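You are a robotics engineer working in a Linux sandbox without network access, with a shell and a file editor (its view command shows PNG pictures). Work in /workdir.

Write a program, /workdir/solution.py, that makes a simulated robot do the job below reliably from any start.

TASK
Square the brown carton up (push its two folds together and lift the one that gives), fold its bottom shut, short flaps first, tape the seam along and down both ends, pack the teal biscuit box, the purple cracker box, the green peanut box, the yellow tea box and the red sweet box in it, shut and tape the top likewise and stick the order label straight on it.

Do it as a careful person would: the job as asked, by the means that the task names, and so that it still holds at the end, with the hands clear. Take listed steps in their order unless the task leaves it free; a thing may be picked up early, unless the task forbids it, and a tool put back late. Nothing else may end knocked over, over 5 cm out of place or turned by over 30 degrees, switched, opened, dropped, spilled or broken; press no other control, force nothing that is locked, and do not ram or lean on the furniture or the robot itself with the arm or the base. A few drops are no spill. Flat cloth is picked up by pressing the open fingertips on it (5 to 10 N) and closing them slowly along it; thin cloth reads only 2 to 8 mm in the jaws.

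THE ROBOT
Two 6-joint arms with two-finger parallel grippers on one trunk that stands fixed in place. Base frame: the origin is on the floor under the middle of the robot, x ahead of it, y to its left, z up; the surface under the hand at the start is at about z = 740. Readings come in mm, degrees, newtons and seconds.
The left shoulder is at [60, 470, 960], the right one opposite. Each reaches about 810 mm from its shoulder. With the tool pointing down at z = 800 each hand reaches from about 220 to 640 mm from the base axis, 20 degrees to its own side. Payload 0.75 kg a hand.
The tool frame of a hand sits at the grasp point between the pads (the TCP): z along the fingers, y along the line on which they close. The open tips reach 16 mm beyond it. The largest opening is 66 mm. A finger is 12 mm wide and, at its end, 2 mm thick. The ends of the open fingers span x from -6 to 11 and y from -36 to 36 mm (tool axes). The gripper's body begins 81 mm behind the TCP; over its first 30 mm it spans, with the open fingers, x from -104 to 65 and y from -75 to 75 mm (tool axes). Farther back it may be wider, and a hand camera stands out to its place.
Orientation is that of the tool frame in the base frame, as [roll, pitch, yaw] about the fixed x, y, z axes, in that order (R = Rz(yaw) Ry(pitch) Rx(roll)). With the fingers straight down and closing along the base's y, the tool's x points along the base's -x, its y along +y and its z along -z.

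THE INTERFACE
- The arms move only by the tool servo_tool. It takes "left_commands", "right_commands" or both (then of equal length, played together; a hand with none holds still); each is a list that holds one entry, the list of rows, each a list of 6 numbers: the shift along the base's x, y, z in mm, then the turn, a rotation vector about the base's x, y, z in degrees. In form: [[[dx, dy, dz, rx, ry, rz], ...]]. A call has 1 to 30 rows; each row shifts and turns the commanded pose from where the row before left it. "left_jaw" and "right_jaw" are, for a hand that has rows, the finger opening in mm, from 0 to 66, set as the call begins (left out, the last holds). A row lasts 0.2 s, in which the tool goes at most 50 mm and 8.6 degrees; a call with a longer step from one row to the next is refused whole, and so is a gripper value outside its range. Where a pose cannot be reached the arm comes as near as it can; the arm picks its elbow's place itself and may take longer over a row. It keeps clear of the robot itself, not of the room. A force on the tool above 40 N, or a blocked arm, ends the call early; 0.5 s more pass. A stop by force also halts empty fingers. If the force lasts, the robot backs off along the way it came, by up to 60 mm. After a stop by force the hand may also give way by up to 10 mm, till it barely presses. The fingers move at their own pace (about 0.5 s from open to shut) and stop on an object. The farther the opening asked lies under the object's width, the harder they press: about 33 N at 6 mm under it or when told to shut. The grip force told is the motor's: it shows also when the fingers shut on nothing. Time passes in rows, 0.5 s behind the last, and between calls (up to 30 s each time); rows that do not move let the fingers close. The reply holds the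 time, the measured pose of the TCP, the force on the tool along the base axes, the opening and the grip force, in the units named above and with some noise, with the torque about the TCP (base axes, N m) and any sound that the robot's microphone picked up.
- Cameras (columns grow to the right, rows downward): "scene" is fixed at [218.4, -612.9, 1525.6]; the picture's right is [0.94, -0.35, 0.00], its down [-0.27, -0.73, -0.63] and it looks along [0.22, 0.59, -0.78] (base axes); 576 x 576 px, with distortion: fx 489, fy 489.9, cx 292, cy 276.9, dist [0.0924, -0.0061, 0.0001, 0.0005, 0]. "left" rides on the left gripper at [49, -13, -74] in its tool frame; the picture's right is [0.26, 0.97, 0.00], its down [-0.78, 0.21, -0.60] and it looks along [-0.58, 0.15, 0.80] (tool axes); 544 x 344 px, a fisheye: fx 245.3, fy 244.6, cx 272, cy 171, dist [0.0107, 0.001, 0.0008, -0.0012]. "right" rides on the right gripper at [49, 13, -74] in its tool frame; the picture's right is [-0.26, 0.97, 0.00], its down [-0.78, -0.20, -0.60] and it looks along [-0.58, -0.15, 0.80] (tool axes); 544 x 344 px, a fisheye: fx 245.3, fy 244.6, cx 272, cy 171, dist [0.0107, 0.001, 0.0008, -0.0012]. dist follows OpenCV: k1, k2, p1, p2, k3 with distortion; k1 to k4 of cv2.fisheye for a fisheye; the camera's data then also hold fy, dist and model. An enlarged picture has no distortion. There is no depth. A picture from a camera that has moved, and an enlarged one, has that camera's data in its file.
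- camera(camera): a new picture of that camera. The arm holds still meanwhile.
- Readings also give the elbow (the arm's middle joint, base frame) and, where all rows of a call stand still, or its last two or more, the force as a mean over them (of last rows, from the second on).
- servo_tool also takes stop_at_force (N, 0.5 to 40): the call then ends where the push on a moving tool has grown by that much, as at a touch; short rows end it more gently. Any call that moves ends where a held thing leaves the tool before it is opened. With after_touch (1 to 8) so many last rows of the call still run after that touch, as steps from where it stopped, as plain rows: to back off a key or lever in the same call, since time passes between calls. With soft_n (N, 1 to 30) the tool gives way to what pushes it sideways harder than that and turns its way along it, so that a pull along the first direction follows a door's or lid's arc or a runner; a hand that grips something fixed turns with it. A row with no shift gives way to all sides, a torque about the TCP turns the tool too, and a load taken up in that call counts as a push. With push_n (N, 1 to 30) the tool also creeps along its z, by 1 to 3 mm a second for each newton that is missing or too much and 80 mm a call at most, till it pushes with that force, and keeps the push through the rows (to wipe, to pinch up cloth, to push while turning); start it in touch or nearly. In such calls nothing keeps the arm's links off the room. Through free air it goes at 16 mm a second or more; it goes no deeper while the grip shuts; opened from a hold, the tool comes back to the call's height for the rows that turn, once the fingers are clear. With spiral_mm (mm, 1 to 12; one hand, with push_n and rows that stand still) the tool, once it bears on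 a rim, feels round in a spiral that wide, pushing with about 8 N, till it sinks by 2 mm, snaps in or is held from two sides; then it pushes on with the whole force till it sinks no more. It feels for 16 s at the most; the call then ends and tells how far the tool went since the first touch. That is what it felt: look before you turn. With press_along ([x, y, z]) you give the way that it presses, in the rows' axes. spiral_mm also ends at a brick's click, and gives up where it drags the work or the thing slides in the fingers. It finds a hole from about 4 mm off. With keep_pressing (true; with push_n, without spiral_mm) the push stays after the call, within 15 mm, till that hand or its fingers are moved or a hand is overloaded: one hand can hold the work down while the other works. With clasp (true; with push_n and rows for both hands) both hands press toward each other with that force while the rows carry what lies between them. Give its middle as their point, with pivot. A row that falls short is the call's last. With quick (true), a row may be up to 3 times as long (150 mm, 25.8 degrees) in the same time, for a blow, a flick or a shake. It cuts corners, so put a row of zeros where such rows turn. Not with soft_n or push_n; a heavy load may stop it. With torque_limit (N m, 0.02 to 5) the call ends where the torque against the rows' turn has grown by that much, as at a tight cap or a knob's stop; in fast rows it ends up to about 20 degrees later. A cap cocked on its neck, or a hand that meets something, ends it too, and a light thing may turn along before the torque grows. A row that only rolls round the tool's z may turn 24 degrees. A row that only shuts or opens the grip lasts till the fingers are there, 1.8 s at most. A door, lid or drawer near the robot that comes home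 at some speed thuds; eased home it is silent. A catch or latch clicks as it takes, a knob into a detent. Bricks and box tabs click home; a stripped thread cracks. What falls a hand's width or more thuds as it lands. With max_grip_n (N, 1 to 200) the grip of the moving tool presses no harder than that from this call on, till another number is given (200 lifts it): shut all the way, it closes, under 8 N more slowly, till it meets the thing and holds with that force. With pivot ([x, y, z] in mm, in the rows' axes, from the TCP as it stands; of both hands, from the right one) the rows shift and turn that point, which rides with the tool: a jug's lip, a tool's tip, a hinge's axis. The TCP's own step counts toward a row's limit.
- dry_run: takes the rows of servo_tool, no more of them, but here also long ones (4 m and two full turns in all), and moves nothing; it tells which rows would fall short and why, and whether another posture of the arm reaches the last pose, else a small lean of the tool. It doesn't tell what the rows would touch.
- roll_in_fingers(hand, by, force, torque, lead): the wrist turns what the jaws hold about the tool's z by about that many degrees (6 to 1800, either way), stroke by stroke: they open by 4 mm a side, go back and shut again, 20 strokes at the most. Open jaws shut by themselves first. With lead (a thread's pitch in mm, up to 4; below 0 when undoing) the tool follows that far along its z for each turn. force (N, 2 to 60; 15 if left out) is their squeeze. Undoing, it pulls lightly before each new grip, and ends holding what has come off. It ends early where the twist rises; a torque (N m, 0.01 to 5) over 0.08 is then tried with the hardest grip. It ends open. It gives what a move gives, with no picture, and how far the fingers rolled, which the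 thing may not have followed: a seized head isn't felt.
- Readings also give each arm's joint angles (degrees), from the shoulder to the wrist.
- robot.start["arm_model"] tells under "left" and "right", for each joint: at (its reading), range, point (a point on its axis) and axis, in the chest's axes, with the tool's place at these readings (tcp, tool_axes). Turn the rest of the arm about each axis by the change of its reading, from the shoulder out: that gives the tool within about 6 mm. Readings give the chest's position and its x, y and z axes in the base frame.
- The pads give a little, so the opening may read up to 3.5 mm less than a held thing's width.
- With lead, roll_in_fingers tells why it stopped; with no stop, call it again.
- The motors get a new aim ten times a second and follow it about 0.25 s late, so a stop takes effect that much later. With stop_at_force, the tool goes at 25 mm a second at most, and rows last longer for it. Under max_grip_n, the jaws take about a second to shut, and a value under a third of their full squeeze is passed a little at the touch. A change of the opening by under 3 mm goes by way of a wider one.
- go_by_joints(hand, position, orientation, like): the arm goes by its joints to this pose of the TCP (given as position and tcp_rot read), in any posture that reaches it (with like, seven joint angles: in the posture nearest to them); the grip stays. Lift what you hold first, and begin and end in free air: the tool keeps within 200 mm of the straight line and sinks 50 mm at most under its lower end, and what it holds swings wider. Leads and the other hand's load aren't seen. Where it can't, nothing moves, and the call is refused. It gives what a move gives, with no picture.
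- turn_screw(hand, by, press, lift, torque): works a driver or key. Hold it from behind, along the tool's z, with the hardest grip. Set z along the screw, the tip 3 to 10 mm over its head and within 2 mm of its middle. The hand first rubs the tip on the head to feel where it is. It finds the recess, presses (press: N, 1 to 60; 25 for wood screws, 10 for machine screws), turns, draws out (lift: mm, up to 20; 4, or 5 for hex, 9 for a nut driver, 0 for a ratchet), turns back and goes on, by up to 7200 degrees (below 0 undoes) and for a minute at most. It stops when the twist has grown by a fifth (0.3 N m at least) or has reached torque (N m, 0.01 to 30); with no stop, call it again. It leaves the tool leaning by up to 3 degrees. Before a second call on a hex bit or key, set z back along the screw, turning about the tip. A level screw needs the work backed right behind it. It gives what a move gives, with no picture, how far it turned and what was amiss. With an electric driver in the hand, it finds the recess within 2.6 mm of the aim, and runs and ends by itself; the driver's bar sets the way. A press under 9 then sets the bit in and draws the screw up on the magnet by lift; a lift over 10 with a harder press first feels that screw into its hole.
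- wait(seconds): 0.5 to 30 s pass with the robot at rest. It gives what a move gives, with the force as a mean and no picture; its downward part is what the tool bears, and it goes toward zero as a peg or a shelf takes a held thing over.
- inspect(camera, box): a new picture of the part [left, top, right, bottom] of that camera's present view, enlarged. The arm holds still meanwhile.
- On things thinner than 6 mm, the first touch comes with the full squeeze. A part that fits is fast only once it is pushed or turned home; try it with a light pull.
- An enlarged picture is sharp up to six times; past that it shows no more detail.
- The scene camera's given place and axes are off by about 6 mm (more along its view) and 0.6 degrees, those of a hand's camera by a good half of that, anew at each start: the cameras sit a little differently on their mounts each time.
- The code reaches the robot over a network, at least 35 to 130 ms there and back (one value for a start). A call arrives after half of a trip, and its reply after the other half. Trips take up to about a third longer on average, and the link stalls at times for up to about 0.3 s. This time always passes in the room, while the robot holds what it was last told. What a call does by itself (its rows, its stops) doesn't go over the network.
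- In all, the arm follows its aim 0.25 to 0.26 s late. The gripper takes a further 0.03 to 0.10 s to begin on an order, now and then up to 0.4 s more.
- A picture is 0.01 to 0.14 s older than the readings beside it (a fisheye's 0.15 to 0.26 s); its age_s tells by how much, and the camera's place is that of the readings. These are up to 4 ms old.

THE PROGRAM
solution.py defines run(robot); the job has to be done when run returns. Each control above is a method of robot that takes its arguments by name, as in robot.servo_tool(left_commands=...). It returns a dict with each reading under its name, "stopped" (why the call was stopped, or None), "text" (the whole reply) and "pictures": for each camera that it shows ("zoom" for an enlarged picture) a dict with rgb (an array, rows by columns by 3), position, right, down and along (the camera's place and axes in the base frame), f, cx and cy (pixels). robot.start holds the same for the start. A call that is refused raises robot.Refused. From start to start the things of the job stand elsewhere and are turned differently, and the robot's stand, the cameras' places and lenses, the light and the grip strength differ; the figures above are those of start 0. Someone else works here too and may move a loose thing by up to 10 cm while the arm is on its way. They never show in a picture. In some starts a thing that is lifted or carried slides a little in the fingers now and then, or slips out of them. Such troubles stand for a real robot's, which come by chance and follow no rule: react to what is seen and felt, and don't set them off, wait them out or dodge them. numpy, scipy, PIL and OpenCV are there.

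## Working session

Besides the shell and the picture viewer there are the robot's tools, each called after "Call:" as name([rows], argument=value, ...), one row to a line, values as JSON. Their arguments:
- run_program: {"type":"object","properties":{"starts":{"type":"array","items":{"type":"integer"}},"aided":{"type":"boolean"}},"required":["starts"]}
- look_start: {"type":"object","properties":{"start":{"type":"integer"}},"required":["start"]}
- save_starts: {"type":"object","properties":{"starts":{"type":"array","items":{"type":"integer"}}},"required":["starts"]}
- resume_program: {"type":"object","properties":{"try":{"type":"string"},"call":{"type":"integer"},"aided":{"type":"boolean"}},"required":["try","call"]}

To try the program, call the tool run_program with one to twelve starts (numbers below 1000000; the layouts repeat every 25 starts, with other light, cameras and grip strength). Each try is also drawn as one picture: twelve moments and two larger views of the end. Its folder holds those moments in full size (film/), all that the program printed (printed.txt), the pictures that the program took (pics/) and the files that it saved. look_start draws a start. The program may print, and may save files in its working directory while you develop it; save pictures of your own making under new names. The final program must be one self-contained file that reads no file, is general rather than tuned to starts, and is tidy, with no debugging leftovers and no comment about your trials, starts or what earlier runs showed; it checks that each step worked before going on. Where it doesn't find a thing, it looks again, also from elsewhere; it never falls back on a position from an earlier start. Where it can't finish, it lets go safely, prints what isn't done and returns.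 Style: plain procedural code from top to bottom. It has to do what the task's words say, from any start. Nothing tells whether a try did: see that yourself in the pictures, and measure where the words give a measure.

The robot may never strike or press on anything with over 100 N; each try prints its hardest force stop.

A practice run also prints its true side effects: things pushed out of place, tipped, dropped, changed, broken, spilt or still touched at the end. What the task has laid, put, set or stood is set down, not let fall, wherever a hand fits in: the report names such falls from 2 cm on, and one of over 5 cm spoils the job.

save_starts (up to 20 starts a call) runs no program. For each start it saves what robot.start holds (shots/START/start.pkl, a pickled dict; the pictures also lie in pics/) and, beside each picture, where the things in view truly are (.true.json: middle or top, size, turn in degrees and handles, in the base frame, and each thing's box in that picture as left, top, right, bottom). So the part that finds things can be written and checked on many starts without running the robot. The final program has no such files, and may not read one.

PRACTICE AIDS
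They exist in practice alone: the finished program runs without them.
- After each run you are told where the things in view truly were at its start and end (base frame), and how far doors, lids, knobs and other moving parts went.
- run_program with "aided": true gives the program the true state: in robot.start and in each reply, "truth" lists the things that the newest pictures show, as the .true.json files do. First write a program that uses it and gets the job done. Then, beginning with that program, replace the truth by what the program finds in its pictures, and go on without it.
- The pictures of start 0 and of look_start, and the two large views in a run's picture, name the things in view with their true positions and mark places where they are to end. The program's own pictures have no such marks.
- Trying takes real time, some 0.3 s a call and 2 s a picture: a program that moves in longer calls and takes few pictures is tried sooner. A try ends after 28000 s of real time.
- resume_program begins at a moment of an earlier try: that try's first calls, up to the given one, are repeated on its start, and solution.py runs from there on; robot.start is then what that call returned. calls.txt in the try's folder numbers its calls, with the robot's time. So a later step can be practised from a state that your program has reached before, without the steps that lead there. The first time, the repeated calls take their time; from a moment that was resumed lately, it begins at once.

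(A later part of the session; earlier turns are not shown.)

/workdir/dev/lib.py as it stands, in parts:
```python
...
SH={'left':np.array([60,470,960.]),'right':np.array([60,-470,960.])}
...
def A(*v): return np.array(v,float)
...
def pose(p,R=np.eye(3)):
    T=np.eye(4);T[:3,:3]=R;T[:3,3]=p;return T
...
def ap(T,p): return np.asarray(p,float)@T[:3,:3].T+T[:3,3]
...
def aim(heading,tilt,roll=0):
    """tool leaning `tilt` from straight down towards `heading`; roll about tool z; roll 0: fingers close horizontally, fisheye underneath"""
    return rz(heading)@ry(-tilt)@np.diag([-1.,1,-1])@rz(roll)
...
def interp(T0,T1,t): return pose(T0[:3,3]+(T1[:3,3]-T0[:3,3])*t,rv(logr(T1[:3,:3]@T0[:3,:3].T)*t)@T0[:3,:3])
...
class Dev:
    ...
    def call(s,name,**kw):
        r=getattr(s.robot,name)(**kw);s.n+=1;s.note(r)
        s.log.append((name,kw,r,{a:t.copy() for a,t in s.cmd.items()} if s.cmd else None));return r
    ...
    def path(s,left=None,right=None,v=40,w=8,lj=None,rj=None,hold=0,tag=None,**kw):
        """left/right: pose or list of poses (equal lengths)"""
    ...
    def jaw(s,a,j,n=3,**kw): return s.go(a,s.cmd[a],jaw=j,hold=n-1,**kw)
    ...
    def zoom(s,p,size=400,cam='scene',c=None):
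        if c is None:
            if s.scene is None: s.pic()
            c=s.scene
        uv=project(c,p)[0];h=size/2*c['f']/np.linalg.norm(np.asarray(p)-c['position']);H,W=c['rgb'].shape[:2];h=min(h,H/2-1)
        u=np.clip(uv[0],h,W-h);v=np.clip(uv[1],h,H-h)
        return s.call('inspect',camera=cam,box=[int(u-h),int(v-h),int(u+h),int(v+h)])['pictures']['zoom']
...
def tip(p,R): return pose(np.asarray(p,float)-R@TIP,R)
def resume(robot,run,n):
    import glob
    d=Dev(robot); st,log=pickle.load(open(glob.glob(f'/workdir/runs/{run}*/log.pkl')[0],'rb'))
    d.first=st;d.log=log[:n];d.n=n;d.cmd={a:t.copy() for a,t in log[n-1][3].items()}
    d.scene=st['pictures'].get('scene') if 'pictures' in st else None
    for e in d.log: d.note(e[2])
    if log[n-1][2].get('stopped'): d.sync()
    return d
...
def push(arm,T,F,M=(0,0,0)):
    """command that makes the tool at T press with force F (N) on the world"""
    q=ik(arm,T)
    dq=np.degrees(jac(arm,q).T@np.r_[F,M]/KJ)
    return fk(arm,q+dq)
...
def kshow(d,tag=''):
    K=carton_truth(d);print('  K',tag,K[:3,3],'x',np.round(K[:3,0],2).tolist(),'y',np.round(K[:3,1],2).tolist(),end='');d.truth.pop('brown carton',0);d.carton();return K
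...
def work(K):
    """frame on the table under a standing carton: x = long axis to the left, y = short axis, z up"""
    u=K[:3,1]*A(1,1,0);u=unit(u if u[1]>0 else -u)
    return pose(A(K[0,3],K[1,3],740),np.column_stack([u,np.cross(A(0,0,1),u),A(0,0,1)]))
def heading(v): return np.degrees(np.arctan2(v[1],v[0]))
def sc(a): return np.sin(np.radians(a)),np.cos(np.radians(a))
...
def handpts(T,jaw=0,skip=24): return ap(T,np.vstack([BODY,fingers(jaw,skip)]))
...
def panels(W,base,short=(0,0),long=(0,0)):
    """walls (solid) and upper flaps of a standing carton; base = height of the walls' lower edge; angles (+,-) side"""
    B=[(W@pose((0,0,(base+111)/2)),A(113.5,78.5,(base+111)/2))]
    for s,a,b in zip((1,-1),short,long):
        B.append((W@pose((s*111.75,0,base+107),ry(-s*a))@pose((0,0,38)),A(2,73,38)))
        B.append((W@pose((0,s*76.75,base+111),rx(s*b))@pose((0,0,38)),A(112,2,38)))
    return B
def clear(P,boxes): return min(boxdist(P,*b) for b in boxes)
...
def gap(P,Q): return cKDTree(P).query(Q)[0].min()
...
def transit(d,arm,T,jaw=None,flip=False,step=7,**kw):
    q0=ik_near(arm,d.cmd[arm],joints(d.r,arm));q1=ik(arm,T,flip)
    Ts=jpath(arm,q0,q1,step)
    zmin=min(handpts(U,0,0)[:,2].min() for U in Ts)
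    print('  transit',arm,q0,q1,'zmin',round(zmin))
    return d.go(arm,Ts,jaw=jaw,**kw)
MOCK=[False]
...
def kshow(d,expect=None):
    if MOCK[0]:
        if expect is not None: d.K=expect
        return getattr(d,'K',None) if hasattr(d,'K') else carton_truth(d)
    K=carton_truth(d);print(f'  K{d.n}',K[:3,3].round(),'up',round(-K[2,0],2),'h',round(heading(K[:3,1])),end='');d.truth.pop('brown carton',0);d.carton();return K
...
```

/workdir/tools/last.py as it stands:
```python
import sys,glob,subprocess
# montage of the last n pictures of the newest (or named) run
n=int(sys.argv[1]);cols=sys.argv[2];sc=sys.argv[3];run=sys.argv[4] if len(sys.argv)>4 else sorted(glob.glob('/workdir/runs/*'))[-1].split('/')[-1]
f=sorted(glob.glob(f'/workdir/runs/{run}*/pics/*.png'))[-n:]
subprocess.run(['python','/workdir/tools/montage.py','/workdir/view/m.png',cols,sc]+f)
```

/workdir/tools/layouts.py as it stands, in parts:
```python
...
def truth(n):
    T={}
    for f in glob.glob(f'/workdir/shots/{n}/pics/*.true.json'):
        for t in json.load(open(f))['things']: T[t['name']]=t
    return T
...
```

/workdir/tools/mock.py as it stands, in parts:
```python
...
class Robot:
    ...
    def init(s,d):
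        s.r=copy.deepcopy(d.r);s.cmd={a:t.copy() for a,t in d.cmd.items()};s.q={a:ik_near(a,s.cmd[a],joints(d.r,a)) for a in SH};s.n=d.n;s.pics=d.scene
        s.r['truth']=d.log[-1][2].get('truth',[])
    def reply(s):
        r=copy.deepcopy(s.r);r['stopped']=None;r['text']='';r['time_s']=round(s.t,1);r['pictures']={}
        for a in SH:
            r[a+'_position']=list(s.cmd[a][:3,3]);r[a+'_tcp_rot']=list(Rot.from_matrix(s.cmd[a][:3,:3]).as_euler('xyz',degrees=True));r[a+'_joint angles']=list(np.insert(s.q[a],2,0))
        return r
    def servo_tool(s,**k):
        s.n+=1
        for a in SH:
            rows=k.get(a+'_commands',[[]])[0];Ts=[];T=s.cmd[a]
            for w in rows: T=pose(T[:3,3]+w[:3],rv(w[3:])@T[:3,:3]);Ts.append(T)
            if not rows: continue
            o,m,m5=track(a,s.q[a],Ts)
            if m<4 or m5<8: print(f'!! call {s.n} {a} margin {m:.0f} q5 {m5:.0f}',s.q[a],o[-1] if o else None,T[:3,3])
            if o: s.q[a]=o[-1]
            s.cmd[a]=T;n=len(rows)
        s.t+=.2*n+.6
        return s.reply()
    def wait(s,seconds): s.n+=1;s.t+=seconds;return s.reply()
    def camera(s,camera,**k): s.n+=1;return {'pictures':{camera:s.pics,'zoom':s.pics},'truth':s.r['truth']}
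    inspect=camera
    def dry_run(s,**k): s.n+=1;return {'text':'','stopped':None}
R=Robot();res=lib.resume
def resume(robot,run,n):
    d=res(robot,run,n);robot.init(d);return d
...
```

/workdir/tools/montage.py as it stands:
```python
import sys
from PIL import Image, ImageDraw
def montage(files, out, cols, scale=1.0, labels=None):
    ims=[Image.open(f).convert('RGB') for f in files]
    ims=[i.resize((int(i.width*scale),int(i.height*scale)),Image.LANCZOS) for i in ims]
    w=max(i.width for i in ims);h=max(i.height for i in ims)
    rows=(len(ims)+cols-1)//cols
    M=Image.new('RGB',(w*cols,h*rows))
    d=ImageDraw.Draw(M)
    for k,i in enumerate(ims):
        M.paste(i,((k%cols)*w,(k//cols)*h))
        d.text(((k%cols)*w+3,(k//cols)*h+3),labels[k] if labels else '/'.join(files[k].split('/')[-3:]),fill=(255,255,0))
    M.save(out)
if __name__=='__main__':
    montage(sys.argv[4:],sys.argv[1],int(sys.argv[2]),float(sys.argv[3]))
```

Call:
resume_program(try="037_start2", call=56, aided=true)

```text
start 2: the program ran to its end; ended at 126 s after 23 calls; force stops 1, the hardest at 40 N; side effects: order box back bottom is still touched; picture: runs/038_start2/film.png
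truly, at the start (base frame, mm): brown carton middle [434.0, 50.0, 742.0], turned -90.0 degrees; teal biscuit box middle [359.0, 225.0, 758.0], turned 2.0 degrees; brown carton inside top [384.0, 50.0, 818.0], turned -90.0 degrees; purple cracker box middle [319.0, 326.0, 760.0], turned 175.0 degrees; green peanut box middle [509.0, 253.0, 757.0], turned -135.0 degrees; yellow tea box middle [667.0, 123.0, 761.0], turned 96.0 degrees; red sweet box middle [606.0, 313.0, 753.0], turned -93.0 degrees; order label middle [649.0, -145.0, 815.0], turned -90.0 degrees; brown carton back bottom flap middle [340.0, -100.0, 751.0], turned to 0.0 degrees (shut 90.0, open 0.0); brown carton front bottom flap middle [340.0, 50.0, 742.0], turned to 0.0 degrees (shut 90.0, open 0.0); brown carton back wall middle [434.0, -100.0, 751.0], turned to 178.0 degrees (shut 90.0, open 0.0); brown carton left bottom flap middle [344.0, 85.0, 748.0], turned to 0.0 degrees (shut 90.0, open 0.0); brown carton left wall middle [434.0, 85.0, 748.0], turned to 2.0 degrees (shut 90.0, open 0.0); brown carton back top flap middle [528.0, -100.0, 751.0], turned to 0.0 degrees (shut 90.0, open 0.0); brown carton front top flap middle [528.0, 50.0, 742.0], turned to 0.0 degrees (shut 90.0, open 0.0); brown carton left top flap middle [524.0, 85.0, 748.0], turned to 0.0 degrees (shut 90.0, open 0.0)
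truly, at the end (base frame, mm): brown carton middle [345.0, -204.0, 871.0], turned -44.0 degrees; teal biscuit box middle [356.0, 227.0, 758.0], turned 3.0 degrees; purple cracker box middle [319.0, 326.0, 760.0], turned 175.0 degrees; green peanut box middle [509.0, 253.0, 757.0], turned -135.0 degrees; yellow tea box middle [667.0, 123.0, 761.0], turned 96.0 degrees; red sweet box middle [606.0, 313.0, 753.0], turned -93.0 degrees; order label middle [649.0, -145.0, 815.0], turned -90.0 degrees; brown carton back bottom flap middle [450.0, -97.0, 964.0], turned to 5.8 degrees (shut 90.0, open 0.0); brown carton left bottom flap middle [344.0, -95.0, 936.0], turned to 68.5 degrees (shut 90.0, open 0.0); brown carton right bottom flap middle [453.0, -202.0, 935.0], turned to 71.0 degrees (shut 90.0, open 0.0); brown carton left wall middle [319.0, -70.0, 871.0], turned to 90.0 degrees (shut 90.0, open 0.0); brown carton back wall middle [453.0, -94.0, 871.0], turned to 90.0 degrees (shut 90.0, open 0.0); brown carton front bottom flap middle [346.0, -203.0, 964.0], turned to 1.1 degrees (shut 90.0, open 0.0); brown carton right wall middle [479.0, -227.0, 871.0], turned to 90.0 degrees (shut 90.0, open 0.0); brown carton left top flap middle [319.0, -71.0, 781.0], turned to 0.6 degrees (shut 90.0, open 0.0); brown carton back top flap middle [457.0, -89.0, 777.0], turned to -9.1 degrees (shut 90.0, open 0.0)
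truly, parts that move: brown carton back bottom flap turns from 90 (shut) to 0 (open) degrees: 0 at the start, -6.5 to 8 on the way, 5.8 at the end; brown carton front bottom flap turns from 90 (shut) to 0 (open) degrees: 0 at the start, 0 to 1.3 on the way, 1.1 at the end; brown carton back wall turns from 90 (shut) to 0 (open) degrees: 178 at the start, 87.9 to 178 on the way, 90 at the end; brown carton left bottom flap turns from 90 (shut) to 0 (open) degrees: 0 at the start, 0 to 119.8 on the way, 68.5 at the end; brown carton left wall turns from 90 (shut) to 0 (open) degrees: 2 at the start, 2 to 92.1 on the way, 90 at the end; brown carton back top flap turns from 90 (shut) to 0 (open) degrees: 0 at the start, -9.1 to 0.4 on the way, -9.1 at the end; brown carton front top flap turns from 90 (shut) to 0 (open) degrees: 0 at the start, 0 to 0 on the way, 0 at the end; brown carton left top flap turns from 90 (shut) to 0 (open) degrees: 0 at the start, 0 to 0.6 on the way, 0.6 at the end
  K56 [ 404. -138.  871.] up 1.0 h 122  riB=85 bw=91
[58] end t=93.8 |L p[342.  -30.3 925.2] e[ 3.5  1.9 -0.9] er[ 1.  -0.2  0. ] F[-3.   7.8  1.6] w60.0 |R p[ 443.3 -199.5  915.7] e[-0.3  4.7 12. ] er[ 1.7  0.3 -0.6] F[ 3.8 -1.1 11.3] w28.6
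  K58 [ 412. -138.  871.] up 1.0 h 125  riB=123 bw=93
  K61 [ 411. -136.  871.] up 1.0 h 123  riB=82 bw=92
  K63 [ 410. -132.  872.] up 1.0 h 124  leB=35 riB=71 bw=92
  K64 [ 410. -132.  872.] up 1.0 h 124  leB=78 riB=71 bw=92
[65] end t=106.1 |L p[371.8 -70.8 906. ] e[ 4.6 -2.5  8.5] er[ 0.1 -1.1 -0.1] F[ 1.4 -2.5  5.5] w30.0 |R p[ 477.2 -239.5  922.8] e[-1.   0.9 -3.3] er[ 0.8  1.4 -0.6] F[ 2.6  1.5 -0.8] w60.5
  K65 [ 404. -124.  871.] up 1.0 h 124  leB=119 riB=71 bw=92
  K68 [ 406. -126.  871.] up 1.0 h 122  leB=75 riB=71
  transit right [  10.6   32.8   53.8   43.6  107.4 -103.1] [ 46.4  16.5  84.2 -19.4  33.8  26. ] zmin 983
  K72 [ 429. -119.  871.] up 1.0 h 135  leB=68 riB=71 bw=92
  K73 [ 426. -123.  871.] up 1.0 h 135  baB=5 leB=68 riB=71 bw=91
[74] 20 t=122.2 |R p[ 470.4  -86.  1014.7] e[10.   5.3 34.3] er[ 2.2 -4.3 -0.3] F[ 8.   7.5 19.6] w0.0
  K74 [ 422. -129.  871.] up 1.0 h 135  baB=8 leB=68 riB=71 bw=90
  K75 [ 412. -139.  868.] up 1.0 h 135  baB=8 leB=68 riB=71 bw=90
  K76 [ 405. -144.  868.] up 1.0 h 135  baB=8 leB=69 riB=71 bw=90
  K77 [ 401. -147.  868.] up 1.0 h 135  baB=8 leB=69 riB=71 bw=90
[78] stopped t=125.9 |R p[ 447.7 -105.5 1014.3] e[26.9 12.7 72.9] er[ 4.  -7.2 -0.1] F[-1.  -1.8  1.5] w0.5 STOP stopped in row 1 (right hand): the force on the tool passed its limit at 40 N (the readings are from after the stop); the commanded pose is now the measured one >>stopped in row 1 (right hand): the force on the tool passed its limit at 40 N (the readings are from after the stop); the commanded pose is now the measured one
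  K78 [ 399. -149.  871.] up 1.0 h 136  baB=6 leB=68 riB=71 bw=90
```

```bash
cd /workdir; python3 tools/last.py 4 2 1
```

```text
(no output)
```

View /workdir/view/m.png

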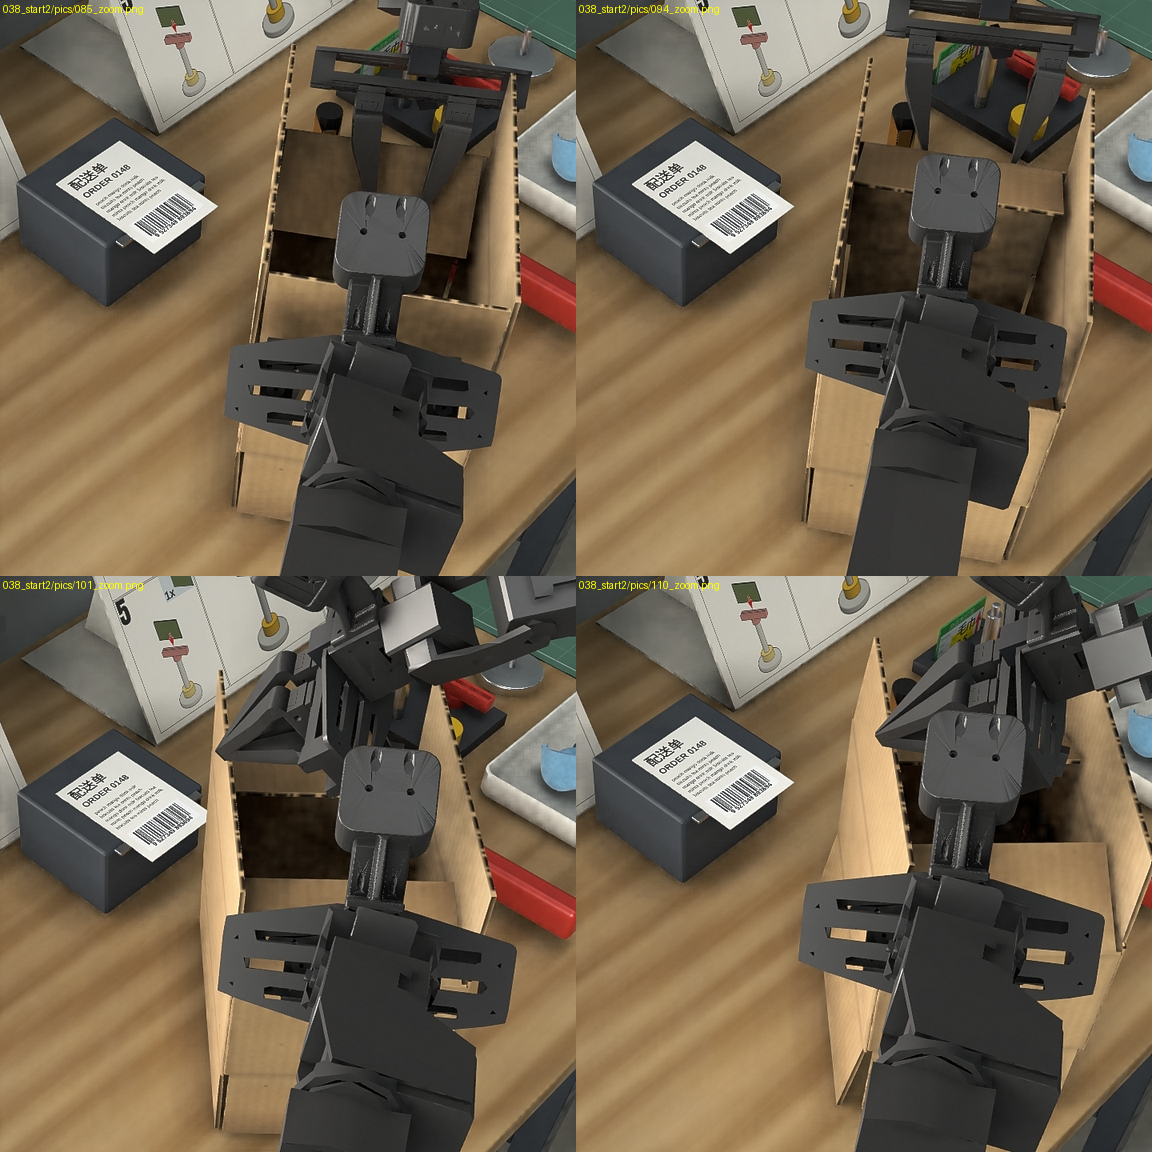

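```bash
cd /workdir
cat > solution.py <<'EOF'
import sys;sys.path.insert(0,'/workdir/dev')
from lib import *
def run(robot):
    d=resume(robot,'038',68)
    K=kshow(d)
    W=work(K);h=heading(W[:3,0])
    def P(*p): return ap(W,p)
    RR=aim(h-90,15,0);RL=aim(h+180,45,0)
    d.path(right=tip(P(-190,20,230),d.cmd['right'][:3,:3]))
    transit(d,'right',tip(P(-190,20,230),RR),66)
    d.path(right=[tip(P(-170,-20,285),RR),tip(P(-88,-20,275),RR),tip(P(-88,-20,220),RR)],left=[tip(P(150,25,260),RL),tip(P(62,25,240),RL),push('left',tip(P(62,25,178),RL),(0,0,-5))],lj=0,v=20,tag='over');kshow(d)
    d.path(right=push('right',tip(P(-90,-20,150),RR),(0,0,-6)),v=10,tag='down');kshow(d)
    for j in (50,35,20):
        d.path(right=push('right',tip(P(-118+j/2,-20,150),RR),(0,0,-4)),rj=j,max_grip_n=15,hold=3,tag=j);kshow(d)
    d.zoom(P(-60,0,180),350);d.call('wait',seconds=8);kshow(d)
    d.path(right=tip(P(-90,-20,160),RR),rj=66,max_grip_n=200,v=10);d.path(right=tip(P(-90,-20,270),RR),v=25);K=kshow(d)
    for s in (1,2,4,8,16): d.call('wait',seconds=s);print(d.truth['right bottom flap']['now'])
    W=work(K);h=heading(W[:3,0])
    R=aim(h-90,48,0)
    def drag(ph,up=0,F=1):
        a,b=sc(ph)
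        if ph<70: T=pose(ap(W,(-45,-76.75+76*a,187+76*b+up))-R@A(15.5,0,-12),R)
        else: T=tip(ap(W,(-45,-76.75+48*a,190+48*b)),R)
        return push('right',T,W[:3,:3]@(A(0,b,-a)*5+A(0,-a,-b)*8*b)*F)
    d.path(right=[tip(P(-90,-20,300),aim(h-90,30)),drag(0,30,0)],rj=0)
    for ph in (0,10,20,35,50,65,80,92):
        r=d.path(right=drag(ph),v=10,tag=ph if ph in(20,92) else None);K=kshow(d)
        if K[2,0]>-.97 or r['stopped'] or d.truth['back bottom flap']['now']<ph-30 and not MOCK[0]: break
    d.zoom(A(420,-80,920),400)
EOF
python3 tools/mock.py
```

```text
  transit right [   5.1   34.    65.8   40.   101.3 -116.4] [ 20.5  11.6  90.6   3.4  63.2 -13. ] zmin 953
70.8
70.8
70.8
70.8
70.8
mock ok, time 66
```

Call:
resume_program(try="038_start2", call=68, aided=true)

```text
start 2: the program ran to its end; ended at 182 s after 26 calls; force stops 0; side effects: order box left bottom is still touched; order box back bottom is still touched; picture: runs/039_start2/film.png
truly, at the start (base frame, mm): brown carton middle [434.0, 50.0, 742.0], turned -90.0 degrees; teal biscuit box middle [359.0, 225.0, 758.0], turned 2.0 degrees; brown carton inside top [384.0, 50.0, 818.0], turned -90.0 degrees; purple cracker box middle [319.0, 326.0, 760.0], turned 175.0 degrees; green peanut box middle [509.0, 253.0, 757.0], turned -135.0 degrees; yellow tea box middle [667.0, 123.0, 761.0], turned 96.0 degrees; red sweet box middle [606.0, 313.0, 753.0], turned -93.0 degrees; order label middle [649.0, -145.0, 815.0], turned -90.0 degrees; brown carton back bottom flap middle [340.0, -100.0, 751.0], turned to 0.0 degrees (shut 90.0, open 0.0); brown carton front bottom flap middle [340.0, 50.0, 742.0], turned to 0.0 degrees (shut 90.0, open 0.0); brown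 carton back wall middle [434.0, -100.0, 751.0], turned to 178.0 degrees (shut 90.0, open 0.0); brown carton left bottom flap middle [344.0, 85.0, 748.0], turned to 0.0 degrees (shut 90.0, open 0.0); brown carton left wall middle [434.0, 85.0, 748.0], turned to 2.0 degrees (shut 90.0, open 0.0); brown carton back top flap middle [528.0, -100.0, 751.0], turned to 0.0 degrees (shut 90.0, open 0.0); brown carton front top flap middle [528.0, 50.0, 742.0], turned to 0.0 degrees (shut 90.0, open 0.0); brown carton left top flap middle [524.0, 85.0, 748.0], turned to 0.0 degrees (shut 90.0, open 0.0)
truly, at the end (base frame, mm): brown carton middle [322.0, -174.0, 871.0], turned -61.0 degrees; teal biscuit box middle [356.0, 227.0, 758.0], turned 3.0 degrees; brown carton inside top [389.0, -137.0, 921.0], turned -61.0 degrees; purple cracker box middle [319.0, 326.0, 760.0], turned 175.0 degrees; green peanut box middle [509.0, 253.0, 757.0], turned -135.0 degrees; yellow tea box middle [667.0, 123.0, 761.0], turned 96.0 degrees; red sweet box middle [606.0, 313.0, 753.0], turned -93.0 degrees; order label middle [649.0, -145.0, 815.0], turned -90.0 degrees; brown carton left bottom flap middle [353.0, -69.0, 918.0], turned to 97.8 degrees (shut 90.0, open 0.0); brown carton back bottom flap middle [424.0, -111.0, 944.0], turned to 63.0 degrees (shut 90.0, open 0.0); brown carton right bottom flap middle [422.0, -200.0, 919.0], turned to 96.3 degrees (shut 90.0, open 0.0); brown carton left wall middle [334.0, -36.0, 871.0], turned to 92.2 degrees (shut 90.0, open 0.0); brown carton back wall middle [454.0, -94.0, 871.0], turned to 87.8 degrees (shut 90.0, open 0.0); brown carton front bottom flap middle [322.0, -174.0, 965.0], turned to 0.9 degrees (shut 90.0, open 0.0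); brown carton right wall middle [442.0, -232.0, 871.0], turned to 92.2 degrees (shut 90.0, open 0.0); brown carton left top flap middle [334.0, -36.0, 781.0], turned to 0.0 degrees (shut 90.0, open 0.0)
truly, parts that move: brown carton back bottom flap turns from 90 (shut) to 0 (open) degrees: 0 at the start, 0 to 63 on the way, 63 at the end; brown carton front bottom flap turns from 90 (shut) to 0 (open) degrees: 0 at the start, 0 to 1.3 on the way, 0.9 at the end; brown carton back wall turns from 90 (shut) to 0 (open) degrees: 178 at the start, 87.8 to 178 on the way, 87.8 at the end; brown carton left bottom flap turns from 90 (shut) to 0 (open) degrees: 0 at the start, 0 to 119.8 on the way, 97.8 at the end; brown carton left wall turns from 90 (shut) to 0 (open) degrees: 2 at the start, 2 to 92.2 on the way, 92.2 at the end; brown carton back top flap turns from 90 (shut) to 0 (open) degrees: 0 at the start, 0 to 0 on the way, 0 at the end; brown carton front top flap turns from 90 (shut) to 0 (open) degrees: 0 at the start, 0 to 8.3 on the way, 8.3 at the end; brown carton left top flap turns from 90 (shut) to 0 (open) degrees: 0 at the start, 0 to 0 on the way, 0 at the end
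  K68 [ 406. -126.  871.] up 1.0 h 122  leB=75 riB=71
  transit right [   5.1   34.    65.8   40.   101.3 -116.4] [ 20.5  11.6  90.6   3.4  63.2 -13. ] zmin 953
[71] over t=120.2 |L p[349.  -77.  927.2] e[ 4.  -1.9  9.5] er[-0.1 -1.  -0.2] F[ 0.4 -2.5  6. ] w0.0 |R p[ 467.  -187.4  980.2] e[-1.7  2.7  4.1] er[-0.7 -1.   0.3] F[0.2 0.5 4.1] w66.0
  K71 [ 406. -126.  871.] up 1.0 h 122  leB=100 riB=71 bw=92
[72] down t=122.3 |R p[ 466.7 -189.2  904. ] e[0.3 4.9 7.5] er[-0.2 -1.5 -0.2] F[0.2 2.  5.8] w66.0
  K72 [ 406. -126.  871.] up 1.0 h 122  leB=101 riB=124 bw=92
[73] 50 t=123.7 |R p[ 468.6 -192.7  902.8] e[-0.5  3.1  3.1] er[-0.5 -1.  -0.4] F[-0.5  0.3  3.4] w48.7
  K73 [ 404. -125.  871.] up 1.0 h 122  leB=101 riB=132 bw=92
[74] 35 t=125.3 |R p[ 470.2 -197.1  900.8] e[-2.9  5.   1.1] er[-0.6 -0.8  0.1] F[5.2 4.9 2.6] w38.4
  K74 [ 403. -124.  871.] up 1.0 h 123  leB=101 riB=143 bw=90
[75] 20 t=127.0 |R p[ 472.8 -202.5  899.2] e[-4.3  5.9 -0.5] er[-0.3 -0.8  0.1] F[-1.4 -0.1  2.5] w23.5 STOP stopped in row 4 (right hand): the held thing left the tool; the commanded pose is now the measured one >>stopped in row 4 (right hand): the held thing left the tool; the commanded pose is now the measured one
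  K75 [ 403. -124.  871.] up 1.0 h 123  leB=102 riB=156 bw=90
  K77 [ 402. -123.  871.] up 1.0 h 123  leB=100 riB=157 bw=89
  K79 [ 402. -123.  871.] up 1.0 h 123  leB=100 riB=96 bw=89
96.4
96.4
96.4
96.4
96.4
  K86 [ 402. -123.  871.] up 1.0 h 123  leB=98 riB=96 bw=89
  K87 [ 401. -124.  871.] up 1.0 h 123  baB=8 leB=98 riB=96 bw=89
[88] 20 t=177.4 |R p[ 489.8 -122.5 1002.6] e[ 9.3  3.9 22.3] er[ 2.3 -1.9 -0.4] F[ 5.7  5.7 14.5] w0.0
  K88 [ 399. -125.  871.] up 1.0 h 123  baB=15 leB=98 riB=96 bw=89
  K89 [ 400. -124.  871.] up 1.0 h 123  baB=36 leB=98 riB=96 bw=89
  K90 [ 400. -124.  871.] up 1.0 h 123  baB=56 leB=98 riB=96 bw=90
  K91 [ 395. -129.  871.] up 1.0 h 122  baB=61 leB=98 riB=96 frT=5 bw=89
  K92 [ 389. -133.  871.] up 1.0 h 120  baB=62 leB=98 riB=96 frT=7 bw=88
[93] 92 t=182.3 |R p[ 449.6 -151.5  957.4] e[ 9.8  2.1 25.9] er[ 2.3 -2.6 -0.4] F[ 4.9  5.3 11.2] w0.0
  K93 [ 388. -134.  871.] up 1.0 h 120  baB=63 leB=98 riB=96 frT=8 bw=88
```

```bash
cd /workdir
cat > solution.py <<'EOF'
import sys;sys.path.insert(0,'/workdir/dev')
from lib import *
def run(robot):
    d=resume(robot,'039',79)
    K=kshow(d)
    W=work(K);h=heading(W[:3,0])
    def P(*p): return ap(W,p)
    RR=aim(h-90,15,0);RL=aim(h+180,45,0)
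    d.path(left=[tip(P(75,25,240),RL),tip(P(230,25,290),RL)])
    d.path(right=[tip(P(-90,-20,285),RR),tip(P(90,-20,285),RR),tip(P(90,-20,220),RR)],v=30)
    d.path(right=push('right',tip(P(90,-20,150),RR),(0,0,-6)),v=10);kshow(d)
    d.path(right=push('right',tip(P(106,-20,150),RR),(0,0,-4)),rj=24,max_grip_n=15,v=3,hold=3,tag='pinch');kshow(d)
    d.path(right=tip(P(90,-20,160),RR),rj=66,max_grip_n=200,v=10);d.path(right=tip(P(90,-20,285),RR),v=25);K=kshow(d)
    W=work(K);h=heading(W[:3,0])
    R=aim(h-90,48,0)
    def drag(ph,up=0,F=1):
        a,b=sc(ph)
        if ph<70: T=pose(ap(W,(0,-76.75+76*a,187+76*b+up))-R@A(15.5,0,-12),R)
        else: T=tip(ap(W,(0,-76.75+48*a,190+48*b)),R)
        return push('right',T,W[:3,:3]@(A(0,b,-a)*5+A(0,-a,-b)*6*b)*F)
    d.path(right=[tip(P(60,-20,300),aim(h-90,30)),drag(0,30,0)],rj=0)
    for phs in ((0,10,20,35),(50,65),(80,92)):
        r=d.path(right=[drag(ph) for ph in phs],v=10,tag=92 if 92 in phs else None);K=kshow(d)
        if K[2,0]>-.97 or r['stopped']: return
    d.path(right=[tip(P(0,-25,290),R),tip(P(-30,120,300),R),tip(P(-30,115,245),R)],v=25);K=kshow(d)
    W=work(K)
    d.path(left=[tip(P(150,-30,290),RL),tip(P(80,-35,250),RL)],v=25)
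    d.path(left=push('left',tip(P(80,-35,188),RL),(0,0,-15)),v=10,tag='far held');kshow(d)
    d.zoom(P(0,0,180),400)
    def near(ph,s=58):
        a,b=sc(ph);return push('right',tip(P(-30,76.75-s*a+3*b,187+s*b+3*a),R),W[:3,:3]@A(0,-b,-a)*6)
    for phs in ((0,15,30),(45,60),(75,92)):
        r=d.path(right=[near(ph) for ph in phs],v=10,tag=92 if 92 in phs else None);K=kshow(d)
        if K[2,0]>-.97 or r['stopped']: return
    d.zoom(P(0,0,180),400)
    d.path(left=tip(P(80,-35,260),RL),right=tip(P(-30,40,270),R),v=15);d.call('wait',seconds=3);K=kshow(d);W=work(K)
    d.path(left=tip(P(80,0,250),RL),right=tip(P(-60,150,270),R),lj=60)
    d.path(left=push('left',tip(P(80,0,188),RL),(0,0,-20)),v=10,tag='both held');kshow(d)
    d.zoom(P(0,0,180),400)
EOF
python3 tools/mock.py
```

```text
mock ok, time 42
```

Call:
resume_program(try="039_start2", call=79, aided=true)

```text
start 2: the program ran to its end; ended at 180 s after 23 calls; force stops 0; side effects: order box left bottom is still touched; order box back bottom is still touched; order box front bottom is still touched; picture: runs/040_start2/film.png
truly, at the start (base frame, mm): brown carton middle [434.0, 50.0, 742.0], turned -90.0 degrees; teal biscuit box middle [359.0, 225.0, 758.0], turned 2.0 degrees; brown carton inside top [384.0, 50.0, 818.0], turned -90.0 degrees; purple cracker box middle [319.0, 326.0, 760.0], turned 175.0 degrees; green peanut box middle [509.0, 253.0, 757.0], turned -135.0 degrees; yellow tea box middle [667.0, 123.0, 761.0], turned 96.0 degrees; red sweet box middle [606.0, 313.0, 753.0], turned -93.0 degrees; order label middle [649.0, -145.0, 815.0], turned -90.0 degrees; brown carton back bottom flap middle [340.0, -100.0, 751.0], turned to 0.0 degrees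 (shut 90.0, open 0.0); brown carton front bottom flap middle [340.0, 50.0, 742.0], turned to 0.0 degrees (shut 90.0, open 0.0); brown carton back wall middle [434.0, -100.0, 751.0], turned to 178.0 degrees (shut 90.0, open 0.0); brown carton left bottom flap middle [344.0, 85.0, 748.0], turned to 0.0 degrees (shut 90.0, open 0.0); brown carton left wall middle [434.0, 85.0, 748.0], turned to 2.0 degrees (shut 90.0, open 0.0); brown carton back top flap middle [528.0, -100.0, 751.0], turned to 0.0 degrees (shut 90.0, open 0.0); brown carton front top flap middle [528.0, 50.0, 742.0], turned to 0.0 degrees (shut 90.0, open 0.0); brown carton left top flap middle [524.0, 85.0, 748.0], turned to 0.0 degrees (shut 90.0, open 0.0)
truly, at the end (base frame, mm): brown carton middle [270.0, -239.0, 871.0], turned -45.0 degrees; teal biscuit box middle [356.0, 227.0, 758.0], turned 3.0 degrees; brown carton inside top [324.0, -184.0, 921.0], turned -45.0 degrees; purple cracker box middle [319.0, 326.0, 760.0], turned 175.0 degrees; green peanut box middle [509.0, 253.0, 757.0], turned -135.0 degrees; yellow tea box middle [667.0, 123.0, 761.0], turned 96.0 degrees; red sweet box middle [606.0, 313.0, 753.0], turned -93.0 degrees; order label middle [649.0, -145.0, 815.0], turned -90.0 degrees; brown carton left bottom flap middle [274.0, -136.0, 923.0], turned to 90.1 degrees (shut 90.0, open 0.0); brown carton left wall middle [248.0, -107.0, 871.0], turned to 87.4 degrees (shut 90.0, open 0.0); brown carton back bottom flap middle [392.0, -126.0, 963.0], turned to -19.2 degrees (shut 90.0, open 0.0); brown carton front bottom flap middle [297.0, -212.0, 934.0], turned to 78.8 degrees (shut 90.0, open 0.0); brown carton back wall middle [384.0, -135.0, 871.0], turned to 92.6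 degrees (shut 90.0, open 0.0); brown carton left top flap middle [248.0, -107.0, 781.0], turned to -0.0 degrees (shut 90.0, open 0.0); brown carton right bottom flap middle [380.0, -238.0, 919.0], turned to 95.9 degrees (shut 90.0, open 0.0); brown carton back top flap middle [385.0, -133.0, 778.0], turned to -2.2 degrees (shut 90.0, open 0.0)
truly, parts that move: brown carton back bottom flap turns from 90 (shut) to 0 (open) degrees: 0 at the start, -19.2 to 62.1 on the way, -19.2 at the end; brown carton front bottom flap turns from 90 (shut) to 0 (open) degrees: 0 at the start, -0.4 to 78.8 on the way, 78.8 at the end; brown carton back wall turns from 90 (shut) to 0 (open) degrees: 178 at the start, 87.9 to 178 on the way, 92.6 at the end; brown carton left bottom flap turns from 90 (shut) to 0 (open) degrees: 0 at the start, 0 to 153.6 on the way, 90.1 at the end; brown carton left wall turns from 90 (shut) to 0 (open) degrees: 2 at the start, 2 to 92.1 on the way, 87.4 at the end; brown carton back top flap turns from 90 (shut) to 0 (open) degrees: 0 at the start, -2.2 to 0.8 on the way, -2.2 at the end; brown carton front top flap turns from 90 (shut) to 0 (open) degrees: 0 at the start, 0 to 3.7 on the way, 3.7 at the end; brown carton left top flap turns from 90 (shut) to 0 (open) degrees: 0 at the start, 0 to 0 on the way, -0 at the end
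  K79 [ 402. -123.  871.] up 1.0 h 123  leB=100 riB=96 bw=89
  K82 [ 401. -122.  871.] up 1.0 h 123  leB=124 riB=96 bw=90
[83] pinch t=147.6 |R p[361.2 -30.2 899.3] e[ 2.7 -4.2  0.5] er[-0.6 -0.3 -0.1] F[-7.1 -9.6 -1. ] w23.5
  K83 [ 402. -124.  871.] up 1.0 h 123  leB=154 riB=96 bw=91
  K85 [ 399. -119.  871.] up 1.0 h 124  leB=80 riB=96 bw=91
  K87 [ 397. -119.  871.] up 1.0 h 123  baB=30 leB=81 riB=96 bw=92
  K88 [ 384. -127.  871.] up 1.0 h 123  baB=60 leB=86 riB=96 bw=93
[89] 92 t=157.2 |R p[ 421.2 -108.7  954.5] e[ 8.8  2.8 23. ] er[ 2.  -2.1 -0.4] F[ 3.2  5.3 11.4] w0.0
  K89 [ 376. -132.  871.] up 1.0 h 123  baB=62 leB=87 riB=96 bw=93
  K90 [ 354. -150.  871.] up 1.0 h 126  baB=30 leB=86 riB=96 bw=93
[92] far held t=165.3 |L p[332.6 -50.7 937.3] e[ 6.3 -5.6 33.3] er[-2.7 -2.3 -0.3] F[-3.9  6.9 15.2] w0.0
  K92 [ 335. -167.  871.] up 1.0 h 133  baB=31 leB=84 riB=96 bw=92
  K94 [ 335. -167.  871.] up 1.0 h 133  baB=31 leB=80 riB=96 bw=93
  K95 [ 337. -167.  871.] up 1.0 h 134  baB=20 frB=19 leB=81 riB=96 bw=90
[96] 92 t=169.8 |R p[ 351.7 -194.   943.9] e[ 5.9 -0.6 11.5] er[ 1.5 -1.  -1.1] F[1.4 1.3 5.8] w0.0
  K96 [ 312. -187.  877.] up 0.99 h 134  baB=15 frB=74 leB=88 riB=96 bw=88
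  K99 [ 334. -174.  871.] up 1.0 h 131  baB=15 frB=34 leB=84 riB=96 frT=4 bw=89
[101] both held t=180.1 |L p[286.  -98.2 937.8] e[13.8 -8.2 47.9] er[-4.  -3.  -0.1] F[ 1.4  1.  20.8] w56.6
  K101 [ 327. -187.  871.] up 1.0 h 134  baB=-19 frB=79 leB=90 riB=96 bw=93
```

```bash
cd /workdir
python3 - <<'EOF'
s=open('/workdir/tools/mock.py').read()
s=s.replace("        s.t+=.2*n+.6\n","""        s.t+=.2*n+.6
        if lib.WORLD:
            for a in SH:
                c=[clear(handpts(T,s.jaw[a],32),lib.WORLD) for T in seq[a]]
                if min(c)<10: print(f'   call {s.n} {a} clearance {min(c):.0f} at row {np.argmin(c)+1}/{len(c)}')
        g=min(gap(handpts(seq['left'][min(i,len(seq['left'])-1)],s.jaw['left'],0),handpts(seq['right'][min(i,len(seq['right'])-1)],s.jaw['right'],0)) for i in range(n))
        if g<25: print(f'   call {s.n} hands gap {g:.0f}')
""").replace("        s.n+=1\n        for a in SH:\n            rows","        s.n+=1;seq={a:[s.cmd[a]] for a in SH}\n        for a in SH:\n            s.jaw[a]=k.get(a+'_jaw',s.jaw[a])\n            rows").replace("s.cmd[a]=T;n=len(rows)","s.cmd[a]=T;n=len(rows);seq[a]=Ts").replace("s.pics=d.scene","s.pics=d.scene;s.jaw={a:d.r[a+'_gripper_width'] for a in SH}")
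open('/workdir/tools/mock.py','w').write(s)
EOF
cat >> dev/lib.py <<'EOF'
WORLD=[]
def world(*B): WORLD[:]=[b for x in B for b in x]
EOF
cat > solution.py <<'EOF'
import sys;sys.path.insert(0,'/workdir/dev')
from lib import *
def run(robot):
    d=resume(robot,'040',85)
    K=kshow(d)
    W=work(K);h=heading(W[:3,0])
    def P(*p): return ap(W,p)
    RL=aim(h+180,45,0)
    world(panels(W,76,(90,90),(0,90)))
    def drag(ph,up=0,F=1):
        a,b=sc(ph);t=np.interp(ph,(30,70),(48,15));R=aim(h-90,t,0)
        if t>ph-15: T=pose(P(-30,-76.75+76*a,187+76*b+up)-R@A(15.5,0,-12),R)
        else: T=tip(P(-30,-76.75+50*a-2*b,187+50*b+2*a),R)
        return push('right',T,W[:3,:3]@(A(0,b,-a)*5+A(0,-a,-b)*6*b)*F)
    d.path(right=[tip(P(60,-20,300),aim(h-90,30)),drag(0,30,0)],rj=0)
    for phs in ((0,10,20,35),(50,65),(80,94)):
        r=d.path(right=[drag(ph) for ph in phs],v=10,w=6,tag=94 if 94 in phs else None);K=kshow(d)
        if K[2,0]>-.97 or r['stopped']: return
    W=work(K)
    d.path(left=[tip(P(150,-30,260),RL),tip(P(85,-30,220),RL)],v=25)
    d.path(left=push('left',tip(P(85,-30,188),RL),(0,0,-15)),v=10,tag='far held');kshow(d)
    d.zoom(P(0,0,180),400)
    R=aim(h-90,35,0)
    d.path(right=[tip(P(-30,-25,300),aim(h-90,20)),tip(P(-30,115,300),R),tip(P(-30,105,250),R)],v=25);K=kshow(d)
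    W=work(K);world(panels(W,76,(90,90),(90,90)))
    def near(ph,s=58):
        a,b=sc(ph);return push('right',tip(P(-30,76.75-s*a+3*b,187+s*b+3*a),R),W[:3,:3]@A(0,-b,-a)*7)
    for phs in ((0,15,30),(45,60),(75,94)):
        r=d.path(right=[near(ph) for ph in phs],v=10,tag=94 if 94 in phs else None);K=kshow(d)
        if K[2,0]>-.97 or r['stopped']: return
    d.zoom(P(0,0,180),400)
    d.path(left=tip(P(85,-30,265),RL),v=15);K=kshow(d);W=work(K)
    d.path(left=tip(P(85,-8,255),RL),lj=64,hold=2);kshow(d)
    d.path(left=push('left',tip(P(85,-8,188),RL),(0,0,-20)),v=10,tag='both held');kshow(d)
    d.path(right=[tip(P(-30,20,250),R),tip(P(-100,150,270),R)]);kshow(d)
    d.zoom(P(0,0,180),400)
EOF
python3 tools/mock.py
```

```text
   call 87 right clearance 10 at row 11/11
   call 88 right clearance 6 at row 3/5
   call 91 left clearance -2 at row 7/7
   call 93 left clearance -2 at row 1/1
   call 94 left clearance -2 at row 1/1
   call 95 left clearance -2 at row 1/1
   call 96 left clearance -2 at row 1/1
   call 96 right clearance 4 at row 5/5
   call 98 left clearance 5 at row 1/8
   call 98 right clearance 4 at row 1/1
   call 99 right clearance 4 at row 1/1
   call 100 left clearance -4 at row 12/12
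   call 100 right clearance 4 at row 1/1
   call 101 left clearance -4 at row 1/1
mock ok, time 28
```

```bash
cd /workdir; sed -i 's/RL=aim(h+180,45,0)/RL=aim(h+180,38,0)/' solution.py; python3 tools/mock.py | grep -v clearance
```

```text
   call 91 hands gap 19
   call 93 hands gap 19
mock ok, time 28
```

Call:
resume_program(try="040_start2", call=85, aided=true)

```text
start 2: the program ran to its end; ended at 179 s after 17 calls; force stops 0; side effects: order box left bottom is still touched; order box back bottom is still touched; order box front bottom is still touched; picture: runs/041_start2/film.png
truly, at the start (base frame, mm): brown carton middle [434.0, 50.0, 742.0], turned -90.0 degrees; teal biscuit box middle [359.0, 225.0, 758.0], turned 2.0 degrees; brown carton inside top [384.0, 50.0, 818.0], turned -90.0 degrees; purple cracker box middle [319.0, 326.0, 760.0], turned 175.0 degrees; green peanut box middle [509.0, 253.0, 757.0], turned -135.0 degrees; yellow tea box middle [667.0, 123.0, 761.0], turned 96.0 degrees; red sweet box middle [606.0, 313.0, 753.0], turned -93.0 degrees; order label middle [649.0, -145.0, 815.0], turned -90.0 degrees; brown carton back bottom flap middle [340.0, -100.0, 751.0], turned to 0.0 degrees (shut 90.0, open 0.0); brown carton front bottom flap middle [340.0, 50.0, 742.0], turned to 0.0 degrees (shut 90.0, open 0.0); brown carton back wall middle [434.0, -100.0, 751.0], turned to 178.0 degrees (shut 90.0, open 0.0); brown carton left bottom flap middle [344.0, 85.0, 748.0], turned to 0.0 degrees (shut 90.0, open 0.0); brown carton left wall middle [434.0, 85.0, 748.0], turned to 2.0 degrees (shut 90.0, open 0.0); brown carton back top flap middle [528.0, -100.0, 751.0], turned to 0.0 degrees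 (shut 90.0, open 0.0); brown carton front top flap middle [528.0, 50.0, 742.0], turned to 0.0 degrees (shut 90.0, open 0.0); brown carton left top flap middle [524.0, 85.0, 748.0], turned to 0.0 degrees (shut 90.0, open 0.0)
truly, at the end (base frame, mm): brown carton middle [175.0, -134.0, 855.0], turned -91.0 degrees; teal biscuit box middle [356.0, 227.0, 758.0], turned 3.0 degrees; brown carton inside top [240.0, -135.0, 919.0], turned -91.0 degrees; purple cracker box middle [319.0, 326.0, 760.0], turned 175.0 degrees; green peanut box middle [509.0, 253.0, 757.0], turned -135.0 degrees; yellow tea box middle [667.0, 123.0, 761.0], turned 96.0 degrees; red sweet box middle [606.0, 313.0, 753.0], turned -93.0 degrees; order label middle [649.0, -145.0, 815.0], turned -90.0 degrees; brown carton left bottom flap middle [244.0, -59.0, 916.0], turned to 98.9 degrees (shut 90.0, open 0.0); brown carton left wall middle [252.0, -21.0, 871.0], turned to 91.7 degrees (shut 90.0, open 0.0); brown carton back bottom flap middle [305.0, -132.0, 977.0], turned to 1.6 degrees (shut 90.0, open 0.0); brown carton back wall middle [325.0, -132.0, 885.0], turned to 88.3 degrees (shut 90.0, open 0.0); brown carton front bottom flap middle [182.0, -134.0, 943.0], turned to 41.3 degrees (shut 90.0, open 0.0); brown carton right bottom flap middle [238.0, -207.0, 916.0], turned to 96.1 degrees (shut 90.0, open 0.0); brown carton left top flap middle [270.0, -20.0, 782.0], turned to -2.5 degrees (shut 90.0, open 0.0); brown carton back top flap middle [343.0, -132.0, 793.0], turned to 1.2 degrees (shut 90.0, open 0.0)
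truly, parts that move: brown carton back bottom flap turns from 90 (shut) to 0 (open) degrees: 0 at the start, -8.3 to 33.3 on the way, 1.6 at the end; brown carton front bottom flap turns from 90 (shut) to 0 (open) degrees: 0 at the start, -0.4 to 55.7 on the way, 41.3 at the end; brown carton back wall turns from 90 (shut) to 0 (open) degrees: 178 at the start, 87.6 to 178 on the way, 88.3 at the end; brown carton left bottom flap turns from 90 (shut) to 0 (open) degrees: 0 at the start, 0 to 153.6 on the way, 98.9 at the end; brown carton left wall turns from 90 (shut) to 0 (open) degrees: 2 at the start, 2 to 92.4 on the way, 91.7 at the end; brown carton back top flap turns from 90 (shut) to 0 (open) degrees: 0 at the start, -2 to 1.2 on the way, 1.2 at the end; brown carton front top flap turns from 90 (shut) to 0 (open) degrees: 0 at the start, 0 to 0 on the way, 0 at the end; brown carton left top flap turns from 90 (shut) to 0 (open) degrees: 0 at the start, -2.5 to 7.2 on the way, -2.5 at the end
  K85 [ 399. -119.  871.] up 1.0 h 124  leB=80 riB=96 bw=91
  K87 [ 395. -120.  871.] up 1.0 h 123  baB=30 leB=81 riB=96 bw=92
  K88 [ 366. -141.  871.] up 1.0 h 120  baB=33 leB=81 riB=96 bw=93
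[89] 94 t=157.8 |R p[ 437.7 -131.5  940.3] e[3.7 0.6 7.2] er[ 0.2 -1.  -0.1] F[1.7 0.6 4.3] w0.0
  K89 [ 338. -158.  871.] up 1.0 h 119  baB=21 leB=80 riB=96 bw=93
[91] far held t=161.9 |L p[317.2 -57.7 928.1] e[ 2.7 -5.6 22. ] er[-1.5 -1.7 -0.8] F[-1.8  0.6  4. ] w0.0
  K91 [ 327. -151.  874.] up 1.0 h 112  baB=17 leB=109 riB=96 bw=93
  K93 [ 290. -137.  869.] up 1.0 h 94  baB=16 leB=109 riB=96 bw=93
  K94 [ 289. -136.  869.] up 1.0 h 93  baB=16 leB=109 riB=96 bw=93
  K95 [ 288. -135.  869.] up 1.0 h 94  baB=16 leB=109 riB=96 bw=93
[96] 94 t=171.0 |R p[ 273.1 -169.6  957.1] e[ 8.7  6.1 25.1] er[ 4.  -1.6 -1.8] F[ 1.4  0.7 20.1] w0.0
  K96 [ 265. -128.  873.] up 0.98 h 93  baB=-8 frB=43 leB=116 riB=96 leT=7 bw=91
  K98 [ 260. -133.  874.] up 0.97 h 82  frB=55 leB=86 riB=96 bw=89
  K99 [ 260. -132.  874.] up 0.97 h 83  frB=56 leB=86 riB=96 bw=88
[100] both held t=177.4 |L p[274.5 -41.5 949.1] e[  4.9 -13.3  50.2] er[-5.6 -2.   0.5] F[-1.1 -1.5 24.4] w62.9
  K100 [ 253. -133.  871.] up 0.98 h 90  frB=41 leB=94 riB=96 bw=89
  K101 [ 250. -133.  870.] up 0.98 h 89  frB=41 leB=99 riB=96 bw=88
```

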